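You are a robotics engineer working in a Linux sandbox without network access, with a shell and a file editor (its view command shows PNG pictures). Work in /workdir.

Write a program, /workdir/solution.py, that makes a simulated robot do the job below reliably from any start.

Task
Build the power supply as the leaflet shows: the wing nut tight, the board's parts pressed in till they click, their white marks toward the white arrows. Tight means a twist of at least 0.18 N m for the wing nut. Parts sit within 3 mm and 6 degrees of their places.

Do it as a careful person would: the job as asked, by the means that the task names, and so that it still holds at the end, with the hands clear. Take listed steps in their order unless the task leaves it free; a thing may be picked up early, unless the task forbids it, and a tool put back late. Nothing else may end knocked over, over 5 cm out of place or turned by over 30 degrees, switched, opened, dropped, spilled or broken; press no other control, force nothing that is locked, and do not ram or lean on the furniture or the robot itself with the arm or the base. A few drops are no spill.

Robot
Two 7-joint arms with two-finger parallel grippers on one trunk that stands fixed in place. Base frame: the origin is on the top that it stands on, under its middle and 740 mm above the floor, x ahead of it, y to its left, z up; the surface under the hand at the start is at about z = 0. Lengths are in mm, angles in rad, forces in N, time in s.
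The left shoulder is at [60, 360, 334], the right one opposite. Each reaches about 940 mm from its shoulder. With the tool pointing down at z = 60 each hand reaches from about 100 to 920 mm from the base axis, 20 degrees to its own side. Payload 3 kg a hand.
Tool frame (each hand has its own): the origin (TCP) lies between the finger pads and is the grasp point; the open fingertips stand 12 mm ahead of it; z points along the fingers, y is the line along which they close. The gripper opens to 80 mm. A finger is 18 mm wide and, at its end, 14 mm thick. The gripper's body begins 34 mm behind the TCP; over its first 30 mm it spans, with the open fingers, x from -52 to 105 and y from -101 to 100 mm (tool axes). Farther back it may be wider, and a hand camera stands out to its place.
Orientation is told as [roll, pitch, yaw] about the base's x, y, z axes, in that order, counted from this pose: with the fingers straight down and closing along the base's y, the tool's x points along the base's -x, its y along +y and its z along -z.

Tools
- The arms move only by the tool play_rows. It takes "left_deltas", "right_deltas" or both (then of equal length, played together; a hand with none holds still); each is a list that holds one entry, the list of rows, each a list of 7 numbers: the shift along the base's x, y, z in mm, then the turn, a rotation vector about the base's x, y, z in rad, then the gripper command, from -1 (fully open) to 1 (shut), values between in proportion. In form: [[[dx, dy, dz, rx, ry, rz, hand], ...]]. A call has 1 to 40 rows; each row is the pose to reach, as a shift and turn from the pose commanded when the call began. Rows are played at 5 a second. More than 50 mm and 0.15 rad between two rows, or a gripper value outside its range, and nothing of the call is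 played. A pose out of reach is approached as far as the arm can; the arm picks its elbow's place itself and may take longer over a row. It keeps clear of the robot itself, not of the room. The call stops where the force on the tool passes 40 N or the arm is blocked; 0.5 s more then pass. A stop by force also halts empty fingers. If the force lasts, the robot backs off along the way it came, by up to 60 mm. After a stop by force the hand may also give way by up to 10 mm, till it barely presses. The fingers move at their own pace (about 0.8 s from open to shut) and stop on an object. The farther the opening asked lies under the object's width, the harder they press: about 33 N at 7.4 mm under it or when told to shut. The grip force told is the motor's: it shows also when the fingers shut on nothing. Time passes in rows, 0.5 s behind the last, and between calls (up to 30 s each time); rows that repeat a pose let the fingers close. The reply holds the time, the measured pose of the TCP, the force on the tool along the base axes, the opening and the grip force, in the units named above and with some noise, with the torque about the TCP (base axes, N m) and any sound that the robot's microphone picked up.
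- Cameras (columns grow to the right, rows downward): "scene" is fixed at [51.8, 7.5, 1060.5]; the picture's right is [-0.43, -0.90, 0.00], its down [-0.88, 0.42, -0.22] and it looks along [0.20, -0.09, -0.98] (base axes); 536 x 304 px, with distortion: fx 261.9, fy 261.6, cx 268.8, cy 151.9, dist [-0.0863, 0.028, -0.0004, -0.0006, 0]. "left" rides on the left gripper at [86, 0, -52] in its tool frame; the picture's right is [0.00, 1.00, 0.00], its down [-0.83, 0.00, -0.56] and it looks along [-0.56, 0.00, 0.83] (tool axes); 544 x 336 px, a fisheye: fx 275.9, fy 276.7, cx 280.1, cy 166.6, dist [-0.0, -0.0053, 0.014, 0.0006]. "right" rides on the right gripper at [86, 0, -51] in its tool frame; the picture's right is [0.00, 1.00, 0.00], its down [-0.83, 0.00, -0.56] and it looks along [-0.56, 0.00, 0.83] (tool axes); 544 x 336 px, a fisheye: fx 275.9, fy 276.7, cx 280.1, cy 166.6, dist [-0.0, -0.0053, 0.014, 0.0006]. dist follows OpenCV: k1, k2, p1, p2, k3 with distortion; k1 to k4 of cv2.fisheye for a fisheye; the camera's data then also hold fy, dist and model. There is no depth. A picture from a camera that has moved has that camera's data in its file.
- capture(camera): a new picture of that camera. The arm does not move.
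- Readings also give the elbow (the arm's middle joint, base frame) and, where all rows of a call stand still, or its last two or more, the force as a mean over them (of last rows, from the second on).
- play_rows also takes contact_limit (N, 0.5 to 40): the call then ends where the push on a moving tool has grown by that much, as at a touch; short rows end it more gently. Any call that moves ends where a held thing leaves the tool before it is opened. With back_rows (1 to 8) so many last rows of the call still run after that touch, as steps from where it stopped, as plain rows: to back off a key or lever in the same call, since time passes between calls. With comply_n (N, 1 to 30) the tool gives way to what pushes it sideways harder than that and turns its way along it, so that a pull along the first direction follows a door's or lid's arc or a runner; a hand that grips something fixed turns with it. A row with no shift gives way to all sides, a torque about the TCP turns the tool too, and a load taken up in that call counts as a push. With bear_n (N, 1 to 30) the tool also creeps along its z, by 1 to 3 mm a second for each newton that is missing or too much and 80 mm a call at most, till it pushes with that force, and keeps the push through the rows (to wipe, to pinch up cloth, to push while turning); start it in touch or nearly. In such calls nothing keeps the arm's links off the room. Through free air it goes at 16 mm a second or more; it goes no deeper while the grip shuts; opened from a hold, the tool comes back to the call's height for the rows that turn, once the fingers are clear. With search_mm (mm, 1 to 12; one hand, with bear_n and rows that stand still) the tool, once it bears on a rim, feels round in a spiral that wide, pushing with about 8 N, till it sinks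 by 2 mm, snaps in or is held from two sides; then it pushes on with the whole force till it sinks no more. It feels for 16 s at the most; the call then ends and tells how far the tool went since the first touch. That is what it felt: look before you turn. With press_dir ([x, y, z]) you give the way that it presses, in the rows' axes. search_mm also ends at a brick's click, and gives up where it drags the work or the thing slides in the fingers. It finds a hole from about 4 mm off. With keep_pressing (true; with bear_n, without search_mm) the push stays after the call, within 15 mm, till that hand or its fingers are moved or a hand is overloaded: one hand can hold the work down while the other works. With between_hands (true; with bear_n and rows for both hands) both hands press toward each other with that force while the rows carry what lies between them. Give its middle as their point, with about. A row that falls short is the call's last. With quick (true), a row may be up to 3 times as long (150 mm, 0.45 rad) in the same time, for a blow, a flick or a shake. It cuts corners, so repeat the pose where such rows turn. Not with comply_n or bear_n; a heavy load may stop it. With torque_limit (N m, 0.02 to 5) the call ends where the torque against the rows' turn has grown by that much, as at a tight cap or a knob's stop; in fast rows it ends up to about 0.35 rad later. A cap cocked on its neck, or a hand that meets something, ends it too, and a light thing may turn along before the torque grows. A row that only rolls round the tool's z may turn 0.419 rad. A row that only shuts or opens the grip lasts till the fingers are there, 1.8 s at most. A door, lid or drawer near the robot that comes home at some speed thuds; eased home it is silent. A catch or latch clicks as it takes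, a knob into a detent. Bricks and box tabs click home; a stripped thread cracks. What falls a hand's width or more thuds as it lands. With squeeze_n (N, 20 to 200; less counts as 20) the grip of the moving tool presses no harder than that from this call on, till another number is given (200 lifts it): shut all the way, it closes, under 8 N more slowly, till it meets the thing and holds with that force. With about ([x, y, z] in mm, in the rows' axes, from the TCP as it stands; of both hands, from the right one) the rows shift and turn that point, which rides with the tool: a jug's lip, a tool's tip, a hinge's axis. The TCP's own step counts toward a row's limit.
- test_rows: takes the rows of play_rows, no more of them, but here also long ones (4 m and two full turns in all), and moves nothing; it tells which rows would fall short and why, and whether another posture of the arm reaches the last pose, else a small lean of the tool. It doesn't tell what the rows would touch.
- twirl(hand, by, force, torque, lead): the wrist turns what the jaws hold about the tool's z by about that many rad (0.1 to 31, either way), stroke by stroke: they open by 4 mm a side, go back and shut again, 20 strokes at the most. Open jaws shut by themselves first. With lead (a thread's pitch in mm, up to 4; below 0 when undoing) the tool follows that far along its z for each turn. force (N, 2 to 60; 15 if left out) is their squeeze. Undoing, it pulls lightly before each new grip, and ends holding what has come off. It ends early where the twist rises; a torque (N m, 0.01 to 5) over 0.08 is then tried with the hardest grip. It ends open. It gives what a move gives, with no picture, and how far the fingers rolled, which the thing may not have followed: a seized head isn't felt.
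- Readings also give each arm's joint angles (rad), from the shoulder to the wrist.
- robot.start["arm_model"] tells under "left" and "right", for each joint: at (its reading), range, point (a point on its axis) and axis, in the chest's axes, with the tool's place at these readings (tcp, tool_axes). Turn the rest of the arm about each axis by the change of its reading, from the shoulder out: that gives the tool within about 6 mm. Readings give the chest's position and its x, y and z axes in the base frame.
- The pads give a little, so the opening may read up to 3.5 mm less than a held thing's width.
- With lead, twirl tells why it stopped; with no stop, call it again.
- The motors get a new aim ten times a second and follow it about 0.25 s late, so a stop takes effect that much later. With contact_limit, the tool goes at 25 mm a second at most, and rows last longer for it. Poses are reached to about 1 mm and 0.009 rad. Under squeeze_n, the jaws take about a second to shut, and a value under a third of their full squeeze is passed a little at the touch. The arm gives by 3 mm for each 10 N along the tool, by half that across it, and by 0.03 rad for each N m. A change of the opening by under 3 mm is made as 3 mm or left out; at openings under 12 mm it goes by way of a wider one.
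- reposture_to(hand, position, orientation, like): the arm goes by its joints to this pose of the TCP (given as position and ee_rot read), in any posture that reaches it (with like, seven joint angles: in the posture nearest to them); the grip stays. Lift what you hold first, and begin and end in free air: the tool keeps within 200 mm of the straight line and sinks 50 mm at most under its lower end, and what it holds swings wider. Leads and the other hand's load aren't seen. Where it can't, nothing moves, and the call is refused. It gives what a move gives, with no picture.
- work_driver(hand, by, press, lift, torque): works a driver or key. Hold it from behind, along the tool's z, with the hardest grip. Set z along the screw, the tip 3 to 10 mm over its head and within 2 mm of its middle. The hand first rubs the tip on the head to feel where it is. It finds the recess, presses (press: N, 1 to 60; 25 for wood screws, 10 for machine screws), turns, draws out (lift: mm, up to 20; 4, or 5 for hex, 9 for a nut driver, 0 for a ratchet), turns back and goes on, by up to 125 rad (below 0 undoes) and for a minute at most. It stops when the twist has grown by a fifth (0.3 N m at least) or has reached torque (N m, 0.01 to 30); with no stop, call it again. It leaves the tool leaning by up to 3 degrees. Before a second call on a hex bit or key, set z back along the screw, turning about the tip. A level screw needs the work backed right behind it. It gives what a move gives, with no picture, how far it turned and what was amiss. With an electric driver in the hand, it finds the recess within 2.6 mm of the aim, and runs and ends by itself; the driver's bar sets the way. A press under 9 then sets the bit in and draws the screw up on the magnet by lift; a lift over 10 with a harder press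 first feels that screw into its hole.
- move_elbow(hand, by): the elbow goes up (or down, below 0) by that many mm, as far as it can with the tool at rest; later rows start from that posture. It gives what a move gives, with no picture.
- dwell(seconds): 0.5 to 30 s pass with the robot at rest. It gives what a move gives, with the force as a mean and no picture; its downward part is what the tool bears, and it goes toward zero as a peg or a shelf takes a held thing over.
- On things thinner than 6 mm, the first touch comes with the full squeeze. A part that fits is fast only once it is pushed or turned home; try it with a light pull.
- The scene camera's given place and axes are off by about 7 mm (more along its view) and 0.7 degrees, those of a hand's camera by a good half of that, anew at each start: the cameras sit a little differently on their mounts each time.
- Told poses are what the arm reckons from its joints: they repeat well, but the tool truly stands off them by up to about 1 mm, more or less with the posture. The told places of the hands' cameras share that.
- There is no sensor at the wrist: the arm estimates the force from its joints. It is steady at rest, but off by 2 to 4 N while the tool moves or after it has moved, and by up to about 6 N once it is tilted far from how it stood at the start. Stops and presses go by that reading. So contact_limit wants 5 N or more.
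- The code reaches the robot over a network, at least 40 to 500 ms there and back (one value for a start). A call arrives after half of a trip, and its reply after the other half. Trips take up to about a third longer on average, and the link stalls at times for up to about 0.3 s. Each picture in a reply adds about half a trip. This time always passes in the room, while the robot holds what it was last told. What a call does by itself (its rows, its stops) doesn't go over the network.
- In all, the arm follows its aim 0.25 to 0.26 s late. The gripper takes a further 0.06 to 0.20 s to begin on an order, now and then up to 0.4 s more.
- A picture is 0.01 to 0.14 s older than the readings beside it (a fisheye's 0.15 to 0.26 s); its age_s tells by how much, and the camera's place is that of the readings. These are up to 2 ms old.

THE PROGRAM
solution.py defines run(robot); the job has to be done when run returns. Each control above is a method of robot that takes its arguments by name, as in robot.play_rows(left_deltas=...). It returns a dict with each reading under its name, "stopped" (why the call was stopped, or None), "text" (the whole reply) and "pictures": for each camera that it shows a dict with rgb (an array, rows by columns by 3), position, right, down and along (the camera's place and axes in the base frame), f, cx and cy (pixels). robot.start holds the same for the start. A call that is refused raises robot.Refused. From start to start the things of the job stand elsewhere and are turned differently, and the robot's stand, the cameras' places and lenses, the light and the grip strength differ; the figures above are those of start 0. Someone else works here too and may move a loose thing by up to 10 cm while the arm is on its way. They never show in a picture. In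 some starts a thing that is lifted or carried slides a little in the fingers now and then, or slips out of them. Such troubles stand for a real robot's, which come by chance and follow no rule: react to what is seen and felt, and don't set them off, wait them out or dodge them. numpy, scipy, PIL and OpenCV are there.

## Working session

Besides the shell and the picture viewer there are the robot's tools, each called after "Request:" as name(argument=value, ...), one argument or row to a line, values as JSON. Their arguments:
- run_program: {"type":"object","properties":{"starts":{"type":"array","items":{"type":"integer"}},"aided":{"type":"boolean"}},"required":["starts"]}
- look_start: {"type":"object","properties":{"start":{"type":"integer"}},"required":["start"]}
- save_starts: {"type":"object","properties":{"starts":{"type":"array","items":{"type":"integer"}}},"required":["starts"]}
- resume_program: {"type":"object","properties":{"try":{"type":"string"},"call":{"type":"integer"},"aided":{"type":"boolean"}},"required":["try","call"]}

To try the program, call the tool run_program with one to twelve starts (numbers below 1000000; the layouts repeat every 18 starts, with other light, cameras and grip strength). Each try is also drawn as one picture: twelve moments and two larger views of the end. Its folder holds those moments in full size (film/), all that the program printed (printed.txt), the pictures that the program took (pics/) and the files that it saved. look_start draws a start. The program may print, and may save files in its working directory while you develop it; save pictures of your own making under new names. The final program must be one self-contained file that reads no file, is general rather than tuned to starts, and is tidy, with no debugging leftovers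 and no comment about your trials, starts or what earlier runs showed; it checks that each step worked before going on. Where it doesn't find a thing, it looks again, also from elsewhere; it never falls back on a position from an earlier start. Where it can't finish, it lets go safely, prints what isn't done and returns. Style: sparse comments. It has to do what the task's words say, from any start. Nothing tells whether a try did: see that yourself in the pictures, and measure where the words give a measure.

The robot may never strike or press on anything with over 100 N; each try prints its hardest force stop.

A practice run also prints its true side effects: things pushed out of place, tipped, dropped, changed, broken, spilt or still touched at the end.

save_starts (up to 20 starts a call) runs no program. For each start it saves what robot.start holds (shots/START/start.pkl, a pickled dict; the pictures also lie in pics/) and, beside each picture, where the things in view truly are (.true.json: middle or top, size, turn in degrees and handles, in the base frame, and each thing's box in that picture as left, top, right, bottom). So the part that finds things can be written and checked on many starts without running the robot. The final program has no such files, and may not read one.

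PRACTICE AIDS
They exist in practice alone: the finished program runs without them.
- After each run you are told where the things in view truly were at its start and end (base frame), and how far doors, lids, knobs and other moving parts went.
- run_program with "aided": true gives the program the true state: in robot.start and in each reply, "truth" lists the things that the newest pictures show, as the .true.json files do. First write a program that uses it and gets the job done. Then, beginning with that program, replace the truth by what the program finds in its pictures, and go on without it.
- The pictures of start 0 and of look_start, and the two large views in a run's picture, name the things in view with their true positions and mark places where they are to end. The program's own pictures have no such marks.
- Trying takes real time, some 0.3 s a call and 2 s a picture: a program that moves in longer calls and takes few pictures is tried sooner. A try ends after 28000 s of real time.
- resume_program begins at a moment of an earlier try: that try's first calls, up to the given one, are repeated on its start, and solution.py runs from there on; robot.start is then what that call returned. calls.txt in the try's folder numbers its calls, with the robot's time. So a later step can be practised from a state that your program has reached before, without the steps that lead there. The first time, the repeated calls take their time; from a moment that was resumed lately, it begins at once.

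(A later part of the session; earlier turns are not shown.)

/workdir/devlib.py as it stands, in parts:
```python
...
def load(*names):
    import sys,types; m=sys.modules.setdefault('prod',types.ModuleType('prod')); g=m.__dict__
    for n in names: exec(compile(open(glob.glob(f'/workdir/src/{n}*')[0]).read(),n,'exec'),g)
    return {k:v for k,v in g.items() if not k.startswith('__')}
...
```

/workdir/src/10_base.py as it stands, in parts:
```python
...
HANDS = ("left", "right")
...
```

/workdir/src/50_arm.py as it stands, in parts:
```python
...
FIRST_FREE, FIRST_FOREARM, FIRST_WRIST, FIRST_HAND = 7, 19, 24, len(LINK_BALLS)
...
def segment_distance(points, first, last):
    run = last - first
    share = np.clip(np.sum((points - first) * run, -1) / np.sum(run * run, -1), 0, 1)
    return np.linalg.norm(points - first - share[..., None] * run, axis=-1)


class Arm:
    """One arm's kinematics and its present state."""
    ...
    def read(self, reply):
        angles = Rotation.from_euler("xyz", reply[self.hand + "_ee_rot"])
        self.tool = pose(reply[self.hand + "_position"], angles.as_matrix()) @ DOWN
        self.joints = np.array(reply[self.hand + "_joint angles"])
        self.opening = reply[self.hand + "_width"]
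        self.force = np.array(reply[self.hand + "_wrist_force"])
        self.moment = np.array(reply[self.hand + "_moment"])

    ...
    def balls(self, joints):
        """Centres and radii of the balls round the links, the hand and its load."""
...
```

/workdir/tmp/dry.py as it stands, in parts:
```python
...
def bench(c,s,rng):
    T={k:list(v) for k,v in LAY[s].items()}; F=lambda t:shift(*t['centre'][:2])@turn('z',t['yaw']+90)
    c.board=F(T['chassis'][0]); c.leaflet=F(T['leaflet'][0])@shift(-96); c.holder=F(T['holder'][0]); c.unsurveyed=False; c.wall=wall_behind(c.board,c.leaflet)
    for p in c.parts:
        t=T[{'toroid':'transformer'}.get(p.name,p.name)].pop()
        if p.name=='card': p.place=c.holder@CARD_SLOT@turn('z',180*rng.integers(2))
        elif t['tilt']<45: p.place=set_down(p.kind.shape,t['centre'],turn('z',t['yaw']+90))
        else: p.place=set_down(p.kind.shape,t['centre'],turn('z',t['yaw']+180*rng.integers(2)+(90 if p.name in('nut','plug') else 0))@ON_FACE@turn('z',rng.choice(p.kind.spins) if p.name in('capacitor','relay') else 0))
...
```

```bash
cd /workdir && cat src/38_survey.py src/32_search.py; cat tmp/df.py; cat tmp/dry.py
```

```text
# ---------------------------------------------------------------- finding things on the bench

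CELL = 3.0
BENCH_X, BENCH_Y = np.arange(0, 720, CELL), np.arange(-690, 690, CELL)


def white_balance(views):
    """The gains that give the mat, which fills most of the bench, its usual colour."""
    points, colours = grid(np.arange(120, 520, 8.0), np.arange(-520, 520, 8.0), [0]), []
    for view in views:
        pixels = view.pixels(points)
        near = np.linalg.norm(points[:, :2] - view.camera[:2, 3], axis=1) < 330
        colours.append(sample(view.rgb, pixels[near & view.inside(pixels)]))
    colours = np.vstack(colours)
    blueness = colours[:, 2] / (colours[:, 0] + colours[:, 1] + 12)
    return COLOURS[PAINT["mat"]] / np.median(colours[blueness > np.quantile(blueness, 0.4)], 0)


def bench_map(views, layer, height):
    """The mean of what the views show at that height over the bench, the nearer ones counting more."""
    points = grid(BENCH_X, BENCH_Y, [height])
    total, weights = np.zeros((2, len(points)))
    for view in views:
        sight = points - view.camera[:3, 3]
        pixels = view.pixels(points).astype(np.float32).reshape(len(BENCH_Y), -1, 2)
        value, free = (cv2.remap(image.astype(np.float32), pixels, None, cv2.INTER_LINEAR).ravel()
                       for image in (layer(view), view.free_pixels(view.obstacles())))
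        weight = (free > 0.99) * (400 / np.linalg.norm(sight, axis=1)) ** 4
        total, weights = total + weight * value, weights + weight
    return (total / (weights + 0.02)).reshape(len(BENCH_Y), -1)


def patches(marked, least):
    """The bench points of each connected patch of at least that area, the largest first."""
    labels, count = ndimage.label(marked, np.ones((3, 3)))
    found = [np.argwhere(labels == k + 1) for k in range(count)]
    found = [np.c_[BENCH_X[cells[:, 1]], BENCH_Y[cells[:, 0]]] for cells in found if len(cells) * CELL ** 2 >= least]
    return sorted(found, key=len, reverse=True)


def off_mat(view):
    """The pixels that differ from the mat around them."""
    strange = np.dstack(log_colour(cv2.GaussianBlur(view.rgb, (0, 0), 0.7))) - log_colour(COLOURS[PAINT["mat"]])
    strange = (strange / (0.8, 0.15, 0.15)).astype(np.float32)
    matlike = np.exp(-0.5 * np.sum(strange ** 2, 2, keepdims=True))
    around = cv2.GaussianBlur(np.dstack([matlike * strange, matlike]), (0, 0), 18)
    return np.sum((strange - around[..., :3] / (around[..., 3:] + 0.12)) ** 2, 2) > 1


def filled_map(views, height):
    """Where something stands on the mat."""
    bare = patches(bench_map(views, lambda view: ~off_mat(view), height) > 0.7, 0)[0]
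    inside = np.zeros((len(BENCH_Y), len(BENCH_X)), np.uint8)
    cv2.fillConvexPoly(inside, cv2.convexHull(np.rint((bare - (BENCH_X[0], BENCH_Y[0])) / CELL).astype(np.int32)), 1)
    return bench_map(views, off_mat, height) * cv2.erode(inside, np.ones((5, 5)))


def match(layers, yaws):
    """The pose at which weighted rectangles (x, y, dx, dy, weight) collect the most from their maps."""
    offsets = grid(*[np.arange(-85, 86) * CELL] * 2)
    found = []
    for yaw in yaws:
        local, total = offsets @ turn("z", yaw)[:2, :2], 0
        for image, rectangles in layers:
            kernel = sum(weight * np.all(np.abs(local - (x, y)) < (dx / 2, dy / 2), 1) for x, y, dx, dy, weight in rectangles)
            total = total + cv2.filter2D(image, -1, kernel.reshape(171, 171) * 1.0, borderType=cv2.BORDER_CONSTANT)
        row, column = np.unravel_index(total.argmax(), total.shape)
        found.append((total.max() * CELL ** 2, BENCH_X[column], BENCH_Y[row], yaw))
    score, x, y, yaw = max(found)
    return score, shift(x, y) @ turn("z", yaw)


def find_board(views):
    filled = filled_map(views, 7)
    green = bench_map(views, lambda view: view.odds[PAINT["pcb"]] > 0.5, PCB_TOP)
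    score, place = match([(filled, [(0, 0, 150, 320, 2), (0, 0, 190, 360, -1)]),
                          (green, [(0, -47, 136, 214, 2), (0, 0, 150, 320, -1)])], range(-180, 180, 4))
    debug("board", score)
    if score < 30000:
        return None
    place = refine(best_views(views, place[:3, 3], 3), BOARD, place, (6, 6, 3, 0.005, 0.005, 0.04), (8, 5, 3))[0]
    return shift(*place[:2, 3]) @ turn("z", heading(place[:, 0]))


def find_leaflet(views):
    score, place = match([(bench_map(views, off_mat, 0), [(60, 0, 120, 420, 1), (-10, 0, 20, 420, -4),
                                                         (15, 225, 30, 30, -3), (15, -225, 30, 30, -3)])], range(-30, 31))
    debug("leaflet", score)
    return place if score > 15000 else None


def find_holder(views):
    filled = filled_map(views, 7)
    score, place = match([(filled, [(0, 0, 52, 230, 2), (0, 0, 90, 268, -1)])], range(-90, 90, 2))
    debug("holder", score)
    if score < 4000:
        return None
    views = best_views(views, place[:3, 3], 3)
    place = max((place @ turned for turned in HALF_TURNS),
                key=lambda each: sum(colour_scores(view, HOLDER, [each], samples=2500)[0, 0] for view in views))
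    return refine(views, HOLDER, place, (4, 4, 0.5, 0.002, 0.002, 0.03))[0]


def resting_poses(kind, spot, rests):
    """The poses in which a part can lie at a spot."""
    poses = []
    for rest in rests:
        level = abs(rest[2, 2]) > 0.99
        yaws = [0] if level and (kind.round or len(kind.spins) > 4) else range(0, 360, 15)
        spins = [0] if level else kind.spins[::max(len(kind.spins) // 4, 1)]
        poses += [set_down(kind.shape, spot, turn("z", yaw) @ rest @ turn("z", spin)) for yaw in yaws for spin in spins]
    return poses


def overlap(kind, place, spot):
    """The share that a patch and the part's footprint have in common."""
    def covered(points):
        return np.min([kind.bulk.distance(place, np.c_[points, np.full(len(points), z)]) for z in (3, 8)], 0) < 2.5

    common = covered(spot).sum()
    return common / (len(spot) + covered(place[:2, 3] + CELL * grid(*[np.arange(-14, 15)] * 2)).sum() - common)


def find_parts(views, kinds, doubtful):
    """A pose or None for each of the kinds, from the patches on the mat that nothing known explains.

    With `doubtful`, unusual poses and poor matches count too."""
    spots = [spot for spot in patches(filled_map(views, 6) > 0.6, 90) if len(spot) * CELL ** 2 < 9000][:24]
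    scores, places = np.zeros((len(kinds), len(spots))), {}
    for column, spot in enumerate(spots):
        near = best_views(views, np.r_[spot.mean(0), 8], 2)
        reach = max(7, np.ptp(spot, axis=0).max() / 4)
        shifts = grid(*[np.linspace(-reach, reach, 9)] * 2, [0])
        for row, kind in enumerate(kinds):
            if (id(kind), column) not in places:
                poses = resting_poses(kind, spot.mean(0), kind.rests if doubtful else kind.rests[:1])
                score, place = best_places(near, kind, poses, shifts, 1, 200)[0]
                score *= overlap(kind, place, spot) ** 2
                if score > 30:
                    score *= refine(near, kind.shape, place, (2, 2, 1, 0.03, 0.03, 0.15), (3, 2, 1))[1]
                places[id(kind), column] = score, place
            scores[row, column] = max(places[id(kind), column][0], 0)
    found = [None] * len(kinds)
    for row, column in zip(*linear_sum_assignment(np.sqrt(scores), maximize=True)):
        debug(row, spots[column].mean(0), scores[row, column], np.sort(scores[row])[-2:], np.sort(scores[:, column])[-2:])
        if scores[row, column] > (3 if doubtful else 30):
            found[row] = places[id(kinds[row]), column][1]
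    return found


def changed_pixels(view, earlier, moved):
    """The pixels that differ from an earlier view from about the same place, soft shadows aside.

    `moved` takes the board from where it is to where it was."""
    def features(rgb):
        shade, warm, cool = log_colour(cv2.GaussianBlur(rgb, (0, 0), 0.8) + 6)
        return np.dstack([(shade - cv2.GaussianBlur(shade, (0, 0), 10)) / 0.3, warm / 0.15, cool / 0.15])

    height, width = view.rgb.shape[:2]
    rays = view.rays(grid(np.arange(width), np.arange(height))) @ view.camera[:3, :3].T
    points = view.camera[:3, 3] + rays * (PCB_TOP - view.camera[2, 3]) / np.minimum(rays[:, 2:], -0.1)
    before = features(sample(earlier.rgb, earlier.pixels(carry(moved, points)).reshape(height, width, 2)))
    now = features(view.rgb)
    return np.min([np.sum((now - np.roll(before, step, (0, 1))) ** 2, 2) for step in grid([-1, 0, 1], [-1, 0, 1])], 0) > 1


def new_spots(views, earlier, moved, count):
    """The places where most has changed since the earlier views, the clearest first."""
    twins = {view: old for view in views for old in earlier
             if old.hand == view.hand and max(gap(old.camera, view.camera)) < 10}
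    masks = {view: changed_pixels(view, old, moved) for view, old in twins.items()}
    heights, spots = (8, 18, 28, 38, 50), []
    maps = np.array([cv2.GaussianBlur(bench_map(masks, masks.get, height), (0, 0), 8 / CELL) for height in heights])
    while len(spots) < count and maps.max() > 0.12:
        level, row, column = np.unravel_index(maps.argmax(), maps.shape)
        spots.append(np.array([BENCH_X[column], BENCH_Y[row], heights[level]]))
        debug("new spot", spots[-1], maps.max())
        maps[:, np.hypot(*np.meshgrid(BENCH_X - BENCH_X[column], BENCH_Y - BENCH_Y[row])) < 40] = 0
    return spots


def best_views(views, spot, count):
    """The views that show the spot unhidden and largest."""
    def merit(view):
        around = spot + 14 * grid([-1, 0, 1], [-1, 0, 1], [0])
        seen = carry(inverse(view.camera), around)
        distance = np.linalg.norm(seen, axis=1)
        free = view.inside(view.project(seen)) & (cast(view.obstacles(), unit(seen))[0] > distance)
        return free.mean() ** 2 / distance.mean()
    merits = [merit(view) for view in views]
    return [views[k] for k in np.argsort(merits)[::-1][:count] if merits[k] >= 0.35 * max(merits)]


def log_colour(rgb):
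    """Brightness and two hue coordinates."""
    red, green, blue = np.moveaxis(np.log(rgb + 6.0), -1, 0)
    return (red + green + blue) / 3, red - green, blue - green


def odds_table():
    """For each paint and colour, the log of how much better that paint explains it than the surroundings do."""
    rgb = (np.indices((LEVELS,) * 3).reshape(3, -1).T * 16 / (LEVELS - 1)) ** 2
    shade, warm, cool = log_colour(rgb)
    noise = 2 * np.sum(1 / (rgb + 6.0) ** 2, -1)
    chances = np.zeros((len(PAINTS), len(rgb)))
    for row, (name, (colour, hue_spread, shade_spread)) in zip(chances, PAINTS.items()):
        gloss = 0 if name in ("mat", "hole", "other") else 1
        for sheen, share in ((0, 0.55), (22, 0.22), (55, 0.12), (110, 0.06), (200, 0.05)):
            lit = np.multiply(colour, 1 + sheen / 28) if name in METALS else np.add(colour, gloss * sheen)
            usual = log_colour(np.minimum(lit, 255))
            share *= 0.2 if sheen > 100 and name not in METALS else 1
            variance = (hue_spread / (1 + gloss * sheen / 150)) ** 2 + noise
            misfit = ((warm - usual[1]) ** 2 + (cool - usual[2]) ** 2) / variance + ((shade - usual[0]) / shade_spread) ** 2
            row += share * np.exp(-0.5 * misfit) / (variance * shade_spread)
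    stray = 0.1 * chances[PAINT["other"]] + 0.02
    odds = np.log((chances + stray) / (0.7 * chances[PAINT["mat"]] + 0.3 * chances.mean(0) + stray))
    odds[PAINT["other"]] = 0
    return np.clip(odds, -3, 3).astype(np.float32).reshape(-1, LEVELS, LEVELS, LEVELS)


LEVELS = 65
ODDS = odds_table()


def lighting(rgb):
    """How bright the light is at each pixel, judged by the mat around it; 1 is usual."""
    small = cv2.resize(rgb, None, fx=0.25, fy=0.25, interpolation=cv2.INTER_AREA)
    mat = COLOURS[PAINT["mat"]]
    light = small.sum(2) / mat.sum()
    hues = np.dstack(log_colour(small)[1:]) - np.dstack(log_colour(light[..., None] * mat)[1:])
    weight = np.exp(-0.5 * np.sum((hues / 0.08) ** 2, 2)) * np.minimum(light / 0.3, 1) ** 2
    near, far = (cv2.GaussianBlur(np.dstack([weight * light, weight]), (0, 0), blur) for blur in (8, 30))
    total = near + 0.2 * far + 0.003
    return cv2.resize(total[..., 0] / total[..., 1], rgb.shape[1::-1])


def paint_odds(view):
    rgb = cv2.GaussianBlur(view.rgb, (0, 0), 0.6) / lighting(view.rgb)[..., None]
    rgb = np.where(view.glaring, 255, np.minimum(rgb, 255))
    red, green, blue = np.moveaxis(np.rint(np.sqrt(rgb) * (LEVELS - 1) / 16).astype(int), -1, 0)
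    return ODDS[:, red, green, blue]


def pixels_over(view, shape, place, samples):
    """A grid of about that many pixels over the shape and a little beyond, and its pitch."""
    outline = view.pixels(carry(place, shape.corners))
    margin = 0.08 * np.ptp(outline, axis=0).min()
    low, high = outline.min(0) - margin, outline.max(0) + margin
    step = max(np.sqrt(np.prod(high - low) / samples), 0.8)
    return grid(*(np.arange(first + step / 2, last, step) for first, last in zip(low, high))), step


def colour_scores(view, shape, places, shifts=np.zeros((1, 3)), samples=900):
    """How well the picture's colours suit the shape at each place, for each shift of it; in mm^2 of evidence.

    Its main paint counts only as far as it stands out from what lies around it, such as a shadow."""
    odds, to_camera = view.odds, inverse(view.camera)
    scores = np.zeros((len(places), len(shifts)))
    for row, place in zip(scores, places):
        seen, (pixels, step) = to_camera @ place, pixels_over(view, shape, place, samples)
        rays = view.rays(pixels)
        depth, paint, _ = shape.cast(seen, rays)
        hidden = cast(view.obstacles(), rays)[0]
        shown, around = depth < hidden, np.isinf(depth) & np.isinf(hidden)
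        if shown.any():
            areas = (depth[shown] * step / view.focal[0]) ** 2
            totals = np.bincount(paint[shown], areas)
            moves = view.pixels(place[:3, 3] + shifts) - view.project(seen[:3, 3])
            columns, rows = np.moveaxis(np.rint(pixels + moves[:, None]).astype(int), -1, 0)
            found = odds[np.where(shown, paint, totals.argmax()),
                         np.clip(rows, 0, odds.shape[1] - 1), np.clip(columns, 0, odds.shape[2] - 1)]
            row[:] = found[:, shown] @ areas - totals.max() * np.maximum(found[:, around], 0).sum(1) / (around.sum() + 1)
    return scores


def pattern_misfits(view, shape, places):
    """How badly the shape's paints suit the picture at places that share one outline, with light and shade fitted; in mm^2."""
    pixels, step = pixels_over(view, shape, places[0], 2500)
    pixels = pixels[view.inside(pixels)]
    rays = view.rays(pixels)
    depth, paint, normal = map(np.array, zip(*(shape.cast(inverse(view.camera) @ place, rays) for place in places)))
    shown = np.all(depth < cast(view.obstacles(), rays)[0], 0)
    if shown.sum() < 20:
        return np.zeros(len(places))
    paint = paint[:, shown]
    excess = np.log(np.maximum(sample(view.rgb, pixels[shown]), 0) + 6) - np.log(COLOURS[paint] + 6)
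    light = np.dstack([paint == PAINT["white"], paint == PAINT["steel"], paint == PAINT["black"], np.ones(paint.shape), normal[:, shown]])
    trust = np.ones(paint.shape)
    for _ in range(3):
        weighted = light.transpose(0, 2, 1) * trust[:, None]
        gains = np.linalg.solve(weighted @ light + np.diag([1, 1, 20, 0.1, 10, 10, 10]), weighted @ excess.mean(2, keepdims=True))
        gains[:, 0] = np.maximum(gains[:, 0], gains[:, 2] - DIMMEST)
        trust = 1 / (1 + SHARP * np.mean((excess - light @ gains) ** 2, 2))
    return -np.log(trust) @ (depth[0, shown] * step / view.focal[0]) ** 2


DIMMEST, SHARP = 1.5, 4
exec(open('tmp/bench.py').read())
prod.debug=print
ims=[]
for s,name in ((8,'toroid'),(0,'nut')):
    L=pickle.load(open(f'runs/027_start{s}/log.pkl','rb')); I=[i for i,e in enumerate(L) if e['tag']=='survey']
    first=I[:8]; last=[i for i in I if i>I[-1]-3000 and L[i]['parts'][1 if s==8 else 3][1] is None and i>20 and L[i]['parts'][0 if s else 2][2] is not None or (s==8 and i>20 and L[i]['time']>1500)]
    now=[i for i in last if any(max(gap(L[i]['tool'],L[j]['tool']))<10 for j in first)]
    now=now[-8:] if s==0 else now[:8]
    e=L[now[0]]; M={x['hand']:(x['mount'],x['balance']) for x in L[30:]}
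    mk=lambda i:logview(L[i],*M[L[i]['hand']]); old=[mk(i) for i in first]; new=[mk(i) for i in now]
    p0=next(x for x in L if x['tag'].startswith('insp'))
    masks=[(MAST_FOOT,np.eye(4)),(ARM_TRUNK,shift(60,360)),(ARM_TRUNK,shift(60,-360))]+[(KINDS[n].bulk,p if f is None else e['board']@f) for n,p,f in e['parts']+p0['parts'] if p is not None or f is not None]
    for v in new: v.hiding=masks
    print(s,now,[t['centre'] for i in now for t in L[i]['truth'] if t['name'].endswith('nut' if s==0 else 'former')][:1])
    new_spots(new,old,p0['board']@inverse(e['board']),4)
    for v in new[:8:4]:
        o=min(old,key=lambda o:gap(o.camera,v.camera)[0]+1e3*(o.hand!=v.hand)); m=changed_pixels(v,o,p0['board']@inverse(e['board']))*v.free_pixels(masks)>0
        im=np.clip(v.rgb[...,::-1],0,255).astype(np.uint8).copy(); im[m]=(im[m]//2)+np.uint8([127,0,127]); ims.append(cv2.rotate(im,cv2.ROTATE_180))
mont(ims,'tmp/a.png',2)
"""kinematic dry run of the install loop with perfect vision"""
import sys,time; sys.path.insert(0,'/workdir')
import devlib
from devlib import *
globals().update(load('70','75','80'))
import prod
S=pickle.load(open('shots/0/start.pkl','rb')); LAY=pickle.load(open('tmp/layouts.pkl','rb'))
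def bench(c,s,rng):
    T={k:list(v) for k,v in LAY[s].items()}; F=lambda t:shift(*t['centre'][:2])@turn('z',t['yaw']+90)
    c.board=F(T['chassis'][0]); c.leaflet=F(T['leaflet'][0])@shift(-96); c.holder=F(T['holder'][0]); c.unsurveyed=False; c.wall=wall_behind(c.board,c.leaflet)
    for p in c.parts:
        t=T[{'toroid':'transformer'}.get(p.name,p.name)].pop()
        if p.name=='card': p.place=c.holder@CARD_SLOT@turn('z',180*rng.integers(2))
        elif t['tilt']<45: p.place=set_down(p.kind.shape,t['centre'],turn('z',t['yaw']+90))
        else: p.place=set_down(p.kind.shape,t['centre'],turn('z',t['yaw']+180*rng.integers(2)+(90 if p.name in('nut','plug') else 0))@ON_FACE@turn('z',rng.choice(p.kind.spins) if p.name in('capacitor','relay') else 0))
class R: start=S
class V: hiding=[]
class Dry(Assembly):
    calls=0; notes=[]
    def reposture(s,arm,j,target=None,splits=1):
        arm.joints=j; arm.tool=arm.aim=arm.tool_at(j) if target is None else target; s.calls+=1; return True
    def play(s,arm,targets,opening=None,**o):
        if opening is not None: arm.asked=opening; arm.opening=opening or 20
        for t in targets:
            q,g,_=arm.solve(t,arm.joints)
            if not g[0]: s.notes.append('short:'+sys._getframe(2).f_code.co_name+str(sys._getframe(2).f_lineno)); arm.aim=arm.tool; return
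            arm.joints=q[0]; arm.tool=t
        arm.aim=targets[-1]; s.calls+=1
    def look(s,arm): return V()
    def inspect(s,part):
        arm,v=s.close_views(part); s.notes.append(f'v{arm.hand[0]}{len(v)}'); return arm
    def sight(s,*a): pass
    def verify(s,*a): pass
    def check_load(s,arm): arm.load.doubtful=False
    def close_in(s,arm,part,place,grasp,*a):
        s.move(arm,place@grasp.tool); grasp=grasp.squared or grasp; arm.opening=grasp.width; return inverse(grasp.tool)
    def press(s,arm,goal): s.move(arm,goal(0)); return True
    thread=screw=press
    def search(s,part): raise Trouble('search')
verbose=len(sys.argv)>3
for s in eval(sys.argv[1]):
    c=Dry(R); bench(c,s%18,np.random.default_rng(s)); out=[]
    def dbg(*a):
        if verbose: print(*a)
        if a[0]=='plan': c.notes.append(a[1][5:8]+a[2][0].upper())
        if a[0] in('TROUBLE','no route'): c.notes.append(str(a[-1])[:20] if a[0]=='TROUBLE' else 'noroute')
        if a[0]=='lay': c.notes.append(f'lay{a[2]}')
    prod.debug=dbg; prod.MOST_STEPS=6
    for a in c.arms: c.reposture(a,a.parking(np.zeros(3)))
    for part in c.parts:
        if len(sys.argv)<3 or sys.argv[2]=='all' or part.name in sys.argv[2]:
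            t=time.time(); c.notes=[]; c.calls=0
            try: c.install(part)
            except Failure as e: c.notes.append('FAILED')
            for a in c.arms: a.load=None
            if len(c.notes)>2 or time.time()-t>25 or len(sys.argv)>2: out.append(f"{part.name[:4]} {' '.join(c.notes)} {time.time()-t:.0f}s")
        part.place=None; part.fitted=shift(*SOCKETS[part.socket],part.kind.seated)
    print(s,' | '.join(out),flush=True)
```

```bash
cd /workdir && cat src/25_models.py; cat tmp/ci.py; cat tmp/sp.py; cat tmp/bench.py; grep -h "SLIPPED" runs/027_*/dbg.txt | cut -c1-330; grep -h "left the tool" runs/027_*/dbg.txt runs/027_*/calls.txt | cut -c1-300 | head -5
```

```text
# ---------------------------------------------------------------- the hand, the board and its parts

SIDE = turn("z", 90) @ turn("x", 90)            # outlines in (y, z), drawn out along x
FRONT = turn("x", 90)                           # outlines in (x, z), drawn out along -y

FINGER = (Shape(5).box(0, 7, 18, 14, -6, 12).box(0, 21, 21, 12, -36, -24)
          .prism([(5, -6), (14, -5), (27, -24), (15, -24)], -10, 10, "other", SIDE))
PAD_SEEN = Shape(1e3).box(0, 7, 18, 14, -6, 10.5).box(0, 21, 21, 12, -36, -24).prism(
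    [(5, -6), (14, -5), (27, -24), (15, -24)], -10, 10, "other", SIDE)
PALM_SEEN = Shape(1e3).box(0, 0, 44, 204, -100, -34)
PALM = (Shape(9).prism([(-17, -102), (17, -102), (22, -50), (22, 50), (17, 102), (-17, 102), (-22, 50), (-22, -50)], -48, -34, "other")
        .prism([(-19, -103), (19, -103), (31, -30), (31, 30), (19, 103), (-19, 103), (-31, 30), (-31, -30)], -104, -48, "other")
        .box(-38, 0, 28, 32, -79, -42).box(50, 0, 70, 24, -82, -58).rod(0, 0, 110, -200, -104)
        .box(0, 0, 25, 25, -12.5, 12.5, "other", shift(88, 0, -51) @ turn("y", -34)))


def hand_shapes(opening, tool=np.eye(4), finger=FINGER):
    half = shift(y=opening / 2)
    return [(finger, tool @ half), (finger, tool @ turn("z", 180) @ half), (PALM, tool)]


# The board's frame lies on the bench under the chassis' middle; the white arrows are on the sockets' -x side.
PCB_TOP = 15.9
SOCKETS = {"stud": (0, 112), "C1": (36, 33.8), "C2": (36, -18.25), "card": (36, -70.3), "sink": (36, -124.3),
           "fuse": (-36.1, 33.8), "relay": (-36.1, -18.25), "knob": (-36.1, -70.3), "plug": (-36.1, -124.3)}


def board_shape():
    at = {name: shift(*spot) for name, spot in SOCKETS.items()}
    board = Shape(6).box(0, 0, 150, 320, 0, 7.35, "steel").box(0, -47.15, 135.7, 213.9, 14.3, PCB_TOP, "pcb")
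    board.mark(rectangle(-57.3, 112.45, 20.5, 56.7), 7.35, "white").rod(0, 112, 5, 7, 58.8, "steel")
    for name, away in (("C1", 20.85), ("C2", 20.85), ("card", 11.8), ("relay", 20.85), ("knob", 18.85), ("plug", 13.85)):
        board.mark([(3.6 - away, 0), (-3.6 - away, 4.8), (-3.6 - away, -4.8)], PCB_TOP, "white", at[name])
    for name in ("C1", "C2"):
        board.rod(0, 0, 32.4, PCB_TOP, 26.3, "white", at[name]).mark(circle(0, 0, 12.5), 26.3, "other", at[name])
    board.box(0, 0, 10.7, 45.6, PCB_TOP, 27.7, "black", at["card"]).mark(rectangle(0, 0, 2, 36.4), 27.7, "hole", at["card"])
    board.box(-0.6, 0, 3, 9.8, PCB_TOP, 35.7, "black", at["sink"]).box(1.55, 0, 1.3, 9.8, PCB_TOP, 35.7, "steel", at["sink"])
    board.box(0, 0, 31.8, 31.8, PCB_TOP, 27.7, "black", at["relay"])
    for slot in ((8.5, 0, 1.9, 6.9), (-8.1, 0, 6.9, 1.9), (0, 8.5, 6.9, 1.9), (0, -8.5, 6.9, 1.9)):
        board.mark(rectangle(*slot), 27.7, "hole", at["relay"])
    board.rod(0, 0, 19.4, PCB_TOP, 25.1, "steel", at["knob"]).rod(0, 0, 5.4, 25.1, 38.8, "steel", at["knob"])
    board.box(0, 0, 14.9, 27.9, PCB_TOP, 26.8, "green", at["plug"]).mark(rectangle(0, 0, 8.2, 20.8), 26.8, "other", at["plug"])
    for end in (-1, 1):
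        board.box(0, end * 16.4, 16.5, 12, PCB_TOP, 24.45, "black", at["fuse"])
        for wall in ((7, end * 16.4, 2.5, 12), (-7, end * 16.4, 2.5, 12), (0, end * 21.1, 16.5, 2.5)):
            board.box(*wall, 24.45, 31.9, "brass", at["fuse"])
    for x, start in ((5.8, -118), (1.75, -62), (-2.3, -8), (61.8, -145)):
        board.mark(rectangle(x, (start + 55) / 2, 2.4, 55 - start), PCB_TOP, "trace")
    return board.mark(rectangle(22, -146.6, 80, 2.4), PCB_TOP, "trace")


BOARD = board_shape()
BOARD_BULK = Shape(8).box(0, 0, 150, 320, 0, 7.5).box(0, -47.15, 135.7, 213.9, 7.5, PCB_TOP).box(0, 112, 6, 6, 7, 59)
for socket, size in (("C1", (30, 30, 0, 26.3)), ("C2", (30, 30, 0, 26.3)), ("card", (11, 46, 0, 27.7)),
                     ("sink", (5, 10, 0, 35.7)), ("relay", (32, 32, 0, 27.7)), ("knob", (19, 19, 0, 25.1)),
                     ("knob", (6, 6, 0, 38.8)), ("plug", (15, 28, 0, 26.8))):
    BOARD_BULK.box(*SOCKETS[socket], *size)
for end in (-16.5, 16.5):
    BOARD_BULK.box(0, end, 16.5, 12, 0, 32, "other", shift(*SOCKETS["fuse"]))

HOLDER = (Shape(8).box(0, 0, 52, 230, 0, 7.4, "steel").box(0, 28, 35.6, 46.5, 7.4, 21.7, "black")
          .box(0, 90, 35.7, 35.7, 7.4, 21.7, "black").mark(rectangle(0, 90, 24.4, 24.4), 21.7, "other")
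          .box(0, -32, 35.6, 33.8, 7.4, 21.7, "black").mark(rectangle(0, -32, 10, 22), 21.7, "other")
          .box(0, -73.7, 21.4, 6.3, 7.4, 15.4, "black").box(0, -102.8, 21.4, 6.3, 7.4, 15.4, "black"))
HOLDER_BULK = Shape(8).box(0, 0, 52, 230, 0, 7.5).box(0, 29.5, 36, 157, 0, 22).box(0, -88, 22, 36, 0, 22)
CARD_SLOT = shift(-1.8, 28, 35.3)

# The leaflet's frame lies on the bench under the middle of its front edge.
LEAFLET_BULK = Shape(15).prism([(-2, 0), (198, 0), (143, 268), (133, 268)], -212, 212, "other", FRONT)
LEAFLET_SHADE = Shape(1e3).prism([(-6, 0), (260, 0), (143, 280), (120, 280)], -232, 232, "other", FRONT)
exec(open('tmp/i2.py').read().split("def one")[0])
def seqs(pats=('027',)):
    for d in sum([sorted(glob.glob(f'runs/{p}*')) for p in pats],[]):
        L=pickle.load(open(d+'/log.pkl','rb')); i=0; s=d.split('_start')[1]
        while i<len(L):
            e=L[i]; hi=HANDS.index(e['hand']); kind=e['tag'].split()[0]
            if kind in('pick','handover') and not e['load'][hi]:
                name=e['tag'].split()[1]; es=[e]
                while len(es)<3 and i+len(es)<len(L) and L[i+len(es)]['tag']==e['tag'] and L[i+len(es)]['hand']==e['hand'] and not L[i+len(es)]['load'][hi]: es.append(L[i+len(es)])
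                if kind=='pick':
                    p=min([p for n,p,f in e['parts'] if n==name and p is not None],key=lambda p:np.linalg.norm(p[:3,3]-e['tool'][:3,3])); pre=[x for x in L[i-2:i] if x['tag'].startswith('insp')]
                else: p=e['tools'][1-hi][0]@e['load'][1-hi][1]; pre=[L[i-1]]
                yield s,i,kind,name,p,true_of(es[-1],name,p[:3,3]),es,pre
                i+=len(es)
            else: i+=1
def one(x):
    s,i,kind,n,p,t,es,pre=x; k=KINDS[n]; hi=HANDS.index(es[0]['hand'])
    if kind=='pick':
        if n!='card' and pre:
            p=locate([V(e,hiding_of(e,n,p)) for e in pre],k,p[:3,3],9)[0]
        hid=hiding_of(es[0],n,p); known=[]; sp=(1.5,1.5,.4,.01,.01,.03)
    else: hid=hand_shapes(es[0]['tools'][1-hi][1],es[0]['tools'][1-hi][0],PAD_SEEN); known=[V(pre[0])]; sp=(2,2,2,.025,.025,.025)
    Vs=[]; out=[]
    for e in es:
        Vs.insert(0,V(e,hid)); P,sh=refine(Vs+known,k.shape,p,sp,(7,4,2),'mat' if kind=='pick' else 'other'); out.append((sh,evidence(Vs[:1],k,P)))
    Q=read_marks(Vs+known,k,P,40)
    return s,i,kind,n,np.array(out),err(n,p,t),err(n,P,t),degs(inverse(P)@Q)[3:],P[:3,3]-t['centre'],Q,t
if __name__=='__main__':
    X=[];cnt={}
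    for x in seqs():
        cnt[x[0],x[2],x[3]]=cnt.get((x[0],x[2],x[3]),0)+1
        if cnt[x[0],x[2],x[3]]<=3 and x[5] is not None and x[2] in sys.argv[1] and x[0]!='8': X.append(x)
    with mp.Pool(2) as pool: R=pool.map(one,X,1)
    pickle.dump(R,open('tmp/ci.pkl','wb'))
    for n in KINDS:
        r=[x for x in R if x[3]==n]
        if not r: continue
        print(n,len(r),'min share',min(x[4][:,0].min() for x in r).round(2),'min ev',min(x[4][:,1].min() for x in r).round(2),'err before/after',np.mean([x[5][0] for x in r]).round(2),np.mean([x[6][0] for x in r]).round(2))
        for x in r:
            if x[6][0]>2 or x[6][1]>4 or abs(x[6][2])>4 or x[4][:,0].min()<.5 or x[4][:,1].min()<0 or np.abs(x[7]).max()>8: print('   ',x[0],x[1],x[4].ravel(),np.round(x[5],1),np.round(x[6],1),x[7].round())
exec(open('tmp/bench.py').read())
import multiprocessing as mp
def spin_of(views,k,P):
    angles=np.arange(-12,12.1,2); m=sum(pattern_misfits(v,k.shape,[P@turn('z',a) for a in angles]) for v in views)
    return P@turn('z',angles[m.argmin()])
def one(x):
    s,i,e,n,P,t=x; v=V(e); k=KINDS[n]; out=[]
    for a in (-20,7,20):
        Q=P@turn('z',a); E=lambda Q:round((heading(Q[:,0])-t['yaw']-90+180)%360-180,1)
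        Q,sh=refine([v],k.shape,Q,(.3,.2,1.5,.01,.03,.003),(6,3,2),'other',v.tool)
        Q=best_guise([v],k.shape,Q,[turn('z',b) for b in FINE]); e1=E(Q)
        Q,sh=refine([v],k.shape,Q,(.3,.2,1,.01,.02,.2),(5,3,2),'other',v.tool); e2=E(Q)
        e3=E(spin_of([v],k,Q))
        out.append((e1,e2,e3))
    return s,i,n,round(heading((inverse(v.tool)@P)[:,0])),round(sh,2),np.array(out).T,Q
if __name__=='__main__':
    X=[];cnt={}
    for x in upright_held():
        key=(x[0],x[3],round(x[5]['yaw'],-1),x[2]['hand']); cnt[key]=cnt.get(key,0)+1
        if cnt[key]<2: X.append(x)
    with mp.Pool(2) as pool: R=pool.map(one,X,1)
    A=np.abs([r[5] for r in R]); print('median',np.median(A,(0,2)),'over 4:',(A>4).sum((0,2)),'over 8',(A>8).sum((0,2)))
    for r in sorted([r for r in R if np.abs(r[5][1:]).max()>3.5],key=lambda r:(r[2],abs(r[3]))): print(*r[:5],*r[5])
    pickle.dump((X,R),open('tmp/sp.pkl','wb'))
import sys; sys.path.insert(0,'/workdir')
from devlib import *
import prod; prod.debug=lambda *a:None
def hiding_of(e,name,place):
    th=[(BOARD_BULK,e['board']),(LEAFLET_BULK,e['fixed'][0])]+[(HOLDER_BULK,e['fixed'][1])]*(e['fixed'][1] is not None)
    for n,p,f in e['parts']:
        p=p if f is None else e['board']@f
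        if p is not None and (n!=name or np.linalg.norm(p[:3,3]-place[:3,3])>35): th.append((KINDS[n].bulk,p))
    return th
def true_of(e,name,near):
    T=[t for t in e['truth'] if t['name'].split()[-1]=={'toroid':'transformer'}.get(name,name)]
    return min(T,key=lambda t:np.linalg.norm(near-t['centre'])) if T else None
def V(e,hiding=()):
    v=logview(e,balance=e['balance']); v.hiding=list(hiding); return v
def picks(pat):
    for d in sorted(glob.glob(f'runs/{pat}*')):
        L=pickle.load(open(d+'/log.pkl','rb'))
        for i,e in enumerate(L[:-3]):
            if e['tag'].startswith('pick') and L[i-1]['tag'].startswith('inspect'):
                name=e['tag'].split()[1]; seq=[x for x in L[i:i+3] if x['tag']==e['tag'] and not any(x['load'])]
                place=min([p for n,p,f in e['parts'] if n==name and p is not None],key=lambda p:np.linalg.norm(p[:3,3]-e['tool'][:3,3]))
                t=true_of(e,name,place[:3,3])
                if t is None or np.linalg.norm(place[:3,3]-t['centre'])>5: continue
                yield d.split('start')[1],i,name,place,t,seq,[x for x in L[i-2:i] if x['tag'].startswith('inspect')]
def upright_held(pats=('027','018')):
    for d in sum([sorted(glob.glob(f'runs/{p}*')) for p in pats],[]):
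        L=pickle.load(open(d+'/log.pkl','rb'))
        for i,e in enumerate(L):
            l=e['load'][HANDS.index(e['hand'])]
            if l and l[0] in('knob','capacitor') and e['tag'][0] in 'fp' and L[i-1]['tag'][:3]!='fit':
                P=e['tool']@l[1]; t=true_of(e,l[0],P[:3,3])
                if t and t['tilt']<8 and lean(P)<10:
                    yield d[-9:].replace('_start','/'),i,e,l[0],P@turn('z',t['yaw']+90-heading(P[:,0])),t
  . SLIPPED ['heard: thud', 'stopped (left hand): the held thing left the tool; the commanded pose is now the measured one'] [390.2 120.8 130.7]
  . SLIPPED ['stopped (right hand): the held thing left the tool; the commanded pose is now the measured one'] [ 423.2 -105.6  111. ]
  . SLIPPED [] [284.8 133.3 126.1]
  . HEARD ['heard: thud', 'stopped (left hand): the held thing left the tool; the commanded pose is now the measured one']
  . SLIPPED ['heard: thud', 'stopped (left hand): the held thing left the tool; the commanded pose is now the measured one'] [390.2 120.8 130.7]
  . SLIPPED ['stopped (right hand): the held thing left the tool; the commanded pose is now the measured one'] [ 423.2 -105.6  111. ]
  . reposture off right stopped (right hand): the held thing left the tool; the commanded pose is now the measured one (30.625662533125805, 12.305470753543005) [-0.08 -0.07  0.03  0.13  0.11 -0.15 -0.34] [ 1.08  0.31  0.06  2.26 -0.06  0.57  0.67]
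```

```bash
cd /workdir; grep -h "fitted" runs/027_*/dbg.txt | cut -c1-120 | sort -k3 -n | head -24; grep -h "refused" runs/027_*/dbg.txt | head -3 | cut -c1-220; ls runs | tail -8
```

```text
  . fitted 0.27 -0.13 [-0.46  0.21  0.29 -0.22  0.05 -0.04] (array([-0.22,  0.16, -0.01]), 28.0, 0)
  . fitted 0.28 0.25 [ 0.57 -0.63 -0.28  0.41  0.05 -0.27] (array([ 0.64, -1.55, -0.18]), 113.0, 0)
  . fitted 0.36 0.4 [ 0.19 -0.14  0.25  0.41 -0.21  0.14] (array([ 0.42, -0.04, -0.33]), 62.0, 0)
  . fitted 0.4 0.17 [-0.47  0.1   1.87 -0.21 -0.4   0.44] (array([-0.02, -0.07, -1.9 ]), 41.0, 0)
  . fitted 0.63 0.62 [ 0.2  -0.06  0.13 -0.02  0.09  1.91] (array([ 0.93,  0.54, -0.26]), -86.0, 0)
  . fitted 0.64 0.9 [-0.34  0.08  0.11 -0.37  1.14  1.54] (array([ 0.04, -0.11, -0.04]), -84.0, 0)
  . fitted 0.66 -0.01 [ 0.03 -0.57  2.06 -0.33  0.08 -0.18] (array([-0.32, -0.67, -0.52]), -90.0, 1)
  . fitted 0.67 0.61 [-0.72 -0.35  1.47 -0.85 -0.09 -0.65] (array([-0.05, -0.03,  0.27]), -93.0, 0)
  . fitted 0.67 1.75 [  -0.17    0.02   -1.24 -178.68  -18.88    1.73] (array([-0.66,  0.26,  0.6 ]), -70.0, 0)
  . fitted 0.68 1.72 [ 0.15 -0.3   0.97  0.55  0.3   0.52] (array([0.48, 0.65, 0.6 ]), -90.0, 0)
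  . fitted 0.7 0.54 [ 0.31  0.3   0.01  0.76 -0.25  2.3 ] (array([ 0.18,  0.31, -0.22]), -87.0, 0)
  . fitted 0.7 1.85 [-0.38 -1.33  1.48  0.18 -0.45  0.31] (array([0.84, 0.08, 0.04]), -90.0, 1)
  . fitted 0.7 1.93 [-0.7  -1.16  1.11  0.42 -0.83  0.5 ] (array([1.27, 0.43, 0.18]), -90.0, 2)
  . fitted 0.72 1.79 [-0.33 -1.11  1.28 -0.04  0.04  0.22] (array([ 0.57,  0.57, -0.62]), -90.0, 0)
  . fitted 0.74 1.3 [-0.32  0.26  0.82  0.02 -0.21 -0.23] (array([ 1.48, -0.42, -0.51]), -90.0, 1)
  . fitted 0.75 0.8 [ 0.32 -0.27  0.58  0.14  0.27  0.31] (array([0.03, 0.12, 0.11]), -88.0, 0)
  . fitted 0.76 0.23 [0.29 0.04 1.39 0.4  0.3  0.17] (array([-0.65, -0.22, -0.43]), -90.0, 0)
  . fitted 0.76 0.93 [ 0.46 -0.4  -0.09 -1.2  -1.79 -0.66] (array([ 3.8 , -3.01,  2.5 ]), -90.0, 0)
  . fitted 0.76 1.03 [ 0.34  0.4  -1.27 -1.19 -0.6   0.72] (array([-2.  ,  0.43, -0.69]), -88.0, 0)
  . fitted 0.76 1.93 [-0.72 -1.51  1.76  0.13 -1.06  0.72] (array([-0.77, -0.39,  0.07]), -89.0, 2)
  . fitted 0.77 1.89 [-0.08 -1.68  1.94  0.97  0.35  0.69] None
  . fitted 0.77 2.68 [-0.6  -0.65 -0.09 -0.44  0.26  0.27] (array([ 0.7 , -0.46, -1.21]), -39.0, 0)
  . fitted 0.77 3.04 [-0.54  0.44 -0.33  0.13 -0.02 -0.03] (array([ 1.48,  0.13, -0.9 ]), 105.0, 0)
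  . fitted 0.79 0.34 [ 0.38  0.49  0.1  -0.16  1.59  0.12] (array([ 2.16, -1.04, -0.05]), -90.0, 1)
  . refused left [-0.2   0.03 -0.35  2.77  0.64  0.79 -2.76] [ 0.01  0.41 -0.01  2.24  0.6   1.25  0.36] [-1.28 -0.15 -0.01  2.05 -0.    1.2   0.  ] [32.34]
  . refused right [ 1.64 -0.43 -0.95  2.77 -2.15 -0.32 -1.16] [ 1.42 -0.28 -0.64  2.71 -1.12  0.14 -0.89] [-1.27 -0.15 -0.03  2.05 -0.    1.2   0.  ] [86.84]
  . refused left [ 1.31  0.33 -0.66  2.44 -2.71 -0.49 -0.21] [ 1.35  0.11 -0.63  1.83 -2.15 -0.03  0.34] [-1.27 -0.15 -0.03  2.05 -0.    1.2   0.01] [121.32]
025_start1
026_start11
027_start0
027_start11
027_start2
027_start3
027_start5
027_start8
```

```bash
cd /workdir && cat > tmp/ko.py <<'EOF'
exec(open('tmp/bench.py').read())
import re
S=pickle.load(open('shots/0/start.pkl','rb')); A={h:Arm(h,S) for h in HANDS}
def ko(arm,J):
    c,r=arm.balls(np.atleast_2d(J)); c,r=c[:,FIRST_WRIST:],r[FIRST_WRIST:]
    return np.min([(segment_distance(c,a.shoulder*(1,1,0),a.shoulder)-r).min(1) for a in A.values()],0)
for d in sorted(glob.glob('runs/027*')):
    out=[]
    for l in open(d+'/dbg.txt'):
        if ' refused ' in l:
            v=[np.array(x.split(),float) for x in re.findall(r'\[([^\]]*)\]',l)]; a=A[l.split()[2]]; a.opening=30
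            k=ko(a,np.linspace(v[0],v[1],20)); out.append((round(k.min()),round(k[-1])))
    L=pickle.load(open(d+'/log.pkl','rb')); ks=[]
    for e in L:
        a=A[e['hand']]; a.opening=e['opening']; ks.append(ko(a,e['joints'])[0])
    print(d,len(out),sorted(set(out))[:14],np.sort(ks)[:12].round())
EOF
OMP_NUM_THREADS=1 python tmp/ko.py; grep -h -i "refus" runs/027_start3/calls.txt | head -3 | cut -c1-300
```

```text
runs/027_start0 0 [] [ 97. 113. 123. 124. 129. 137. 138. 138. 139. 140. 142. 146.]
runs/027_start11 2 [(201, 261), (226, 345)] [103. 106. 118. 119. 119. 121. 121. 121. 122. 122. 123. 123.]
runs/027_start2 7 [(123, 183), (169, 169), (183, 254), (186, 346), (226, 273), (254, 434), (312, 328)] [ 96.  99. 104. 106. 107. 107. 109. 109. 114. 114. 114. 116.]
runs/027_start3 59 [(76, 83), (80, 80), (81, 81), (82, 82), (83, 83), (84, 84), (85, 85), (91, 91), (93, 93), (95, 95), (96, 96), (97, 97), (101, 101), (103, 103)] [104. 104. 105. 105. 109. 119. 124. 125. 129. 129. 129. 129.]
runs/027_start5 14 [(94, 94), (98, 98), (149, 279), (168, 266)] [ 95.  96.  97.  97.  99.  99.  99. 100. 100. 101. 102. 102.]
runs/027_start8 69 [(72, 72), (78, 78), (83, 83), (84, 84), (85, 85), (86, 86), (88, 88), (89, 89), (91, 91), (92, 92), (94, 94), (95, 95), (96, 96), (273, 337)] [ 88.  95.  95.  96.  97. 100. 100. 103. 104. 109. 109. 110.]
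```

```bash
cd /workdir && grep -B5 "SLIPPED" runs/027_*/dbg.txt | cut -c6-170; python - <<'EOF'
import pickle
L=pickle.load(open('tmp/layouts.pkl','rb'))
for s in range(18): print(s,[round(x) for x in L[s]['chassis'][0]['centre'][:2]],L[s]['chassis'][0]['yaw'],[round(x) for x in L[s]['holder'][0]['centre'][:2]],end=' | ')
EOF
```

```text
027_start0/dbg.txt-  . close_in None 0.61 0.99 [ 0.41 -0.4   0.15  0.26  0.35 -0.89] (array([ 0.04,  0.88, -0.07]), 134.0, 90)
027_start0/dbg.txt-  . grip 12.6 13 [ 0.47 -0.07 -0.36 -0.42 -0.78  0.07] 32.8
027_start0/dbg.txt-  . load 12.6 0.46 0.74 DOUBT [ 0.08  0.6  -0.42] 0.58 [-1.9   1.03  0.79] 2.44 (array([0.03, 0.86, 0.75]), 131.0, 90)
027_start0/dbg.txt-  . TROUBLE nut it has slid in the jaws
027_start0/dbg.txt-  . HEARD ['heard: thud', 'stopped (left hand): the held thing left the tool; the commanded pose is now the measured one']
027_start0/dbg.txt:  . SLIPPED ['heard: thud', 'stopped (left hand): the held thing left the tool; the commanded pose is now the measured one'] [390.2 120.8 130.7]

027_start0/dbg.txt-  . marks [0.   0.   0.43]
027_start0/dbg.txt-  . grip 24.1 24 [ 1.18  0.47 -0.39  0.22 -1.18  0.73] 32.7
027_start0/dbg.txt-  . forces [-1.   2.3 -1.1] [-2.7 -2.9 -3.1]
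027_start0/dbg.txt-  . load 24.1 0.69 0.72  [-0.18  0.42 -0.08] 0.6 [ 1.75  0.56 -1.62] 2.18 (array([-1.6 ,  0.32, -0.06]), 73.0, 51)
027_start0/dbg.txt-  . reposture off right None (0.7363870182667873, 0.22472165683905643) [ 0.43  0.   -0.43  0.   -0.   -0.    0.  ] [-0.51 -0.    0.58  2.21  0.5  
027_start0/dbg.txt:  . SLIPPED ['stopped (right hand): the held thing left the tool; the commanded pose is now the measured one'] [ 423.2 -105.6  111. ]

027_start8/dbg.txt-  . grip 57.8 58 [ 0.21 -0.47 -0.42 -0.39  1.01 -0.26] 41.2
027_start8/dbg.txt-  . forces [-2.3  1.6 -2. ] [ 4.7 -1.4 -3. ]
027_start8/dbg.txt-  . load 57.8 0.82 0.83  [-0.41  0.2  -0.29] 0.66 [-0.48  0.21 -0.21] 0.65 (array([ 0.25, -1.21,  0.01]), 7.0, 108)
027_start8/dbg.txt-  . reposture off right stopped (right hand): the held thing left the tool; the commanded pose is now the measured one (30.625662533125805, 12.305
027_start8/dbg.txt-  . TROUBLE toroid the arm met something on its way
027_start8/dbg.txt:  . SLIPPED [] [284.8 133.3 126.1]
0 [385, -80] -90.0 [420, -431] | 1 [385, 20] -90.0 [399, -293] | 2 [285, -80] -90.0 [264, -373] | 3 [335, 20] -90.0 [323, -303] | 4 [385, 20] -90.0 [352, -293] | 5 [385, -30] -90.0 [360, -344] | 6 [335, -80] -90.0 [294, -397] | 7 [385, 20] -90.0 [423, -306] | 8 [285, 20] -90.0 [260, -295] | 9 [385, -80] -90.0 [375, -412] | 10 [335, -30] -90.0 [264, -384] | 11 [285, 20] -90.0 [260, -295] | 12 [335, 20] -90.0 [310, -295] | 13 [285, -80] -90.0 [268, -412] | 14 [285, 20] -90.0 [207, -335] | 15 [385, 20] -90.0 [389, -343] | 16 [335, 20] -90.0 [275, -294] | 17 [385, -80] -90.0 [360, -392] | 
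```

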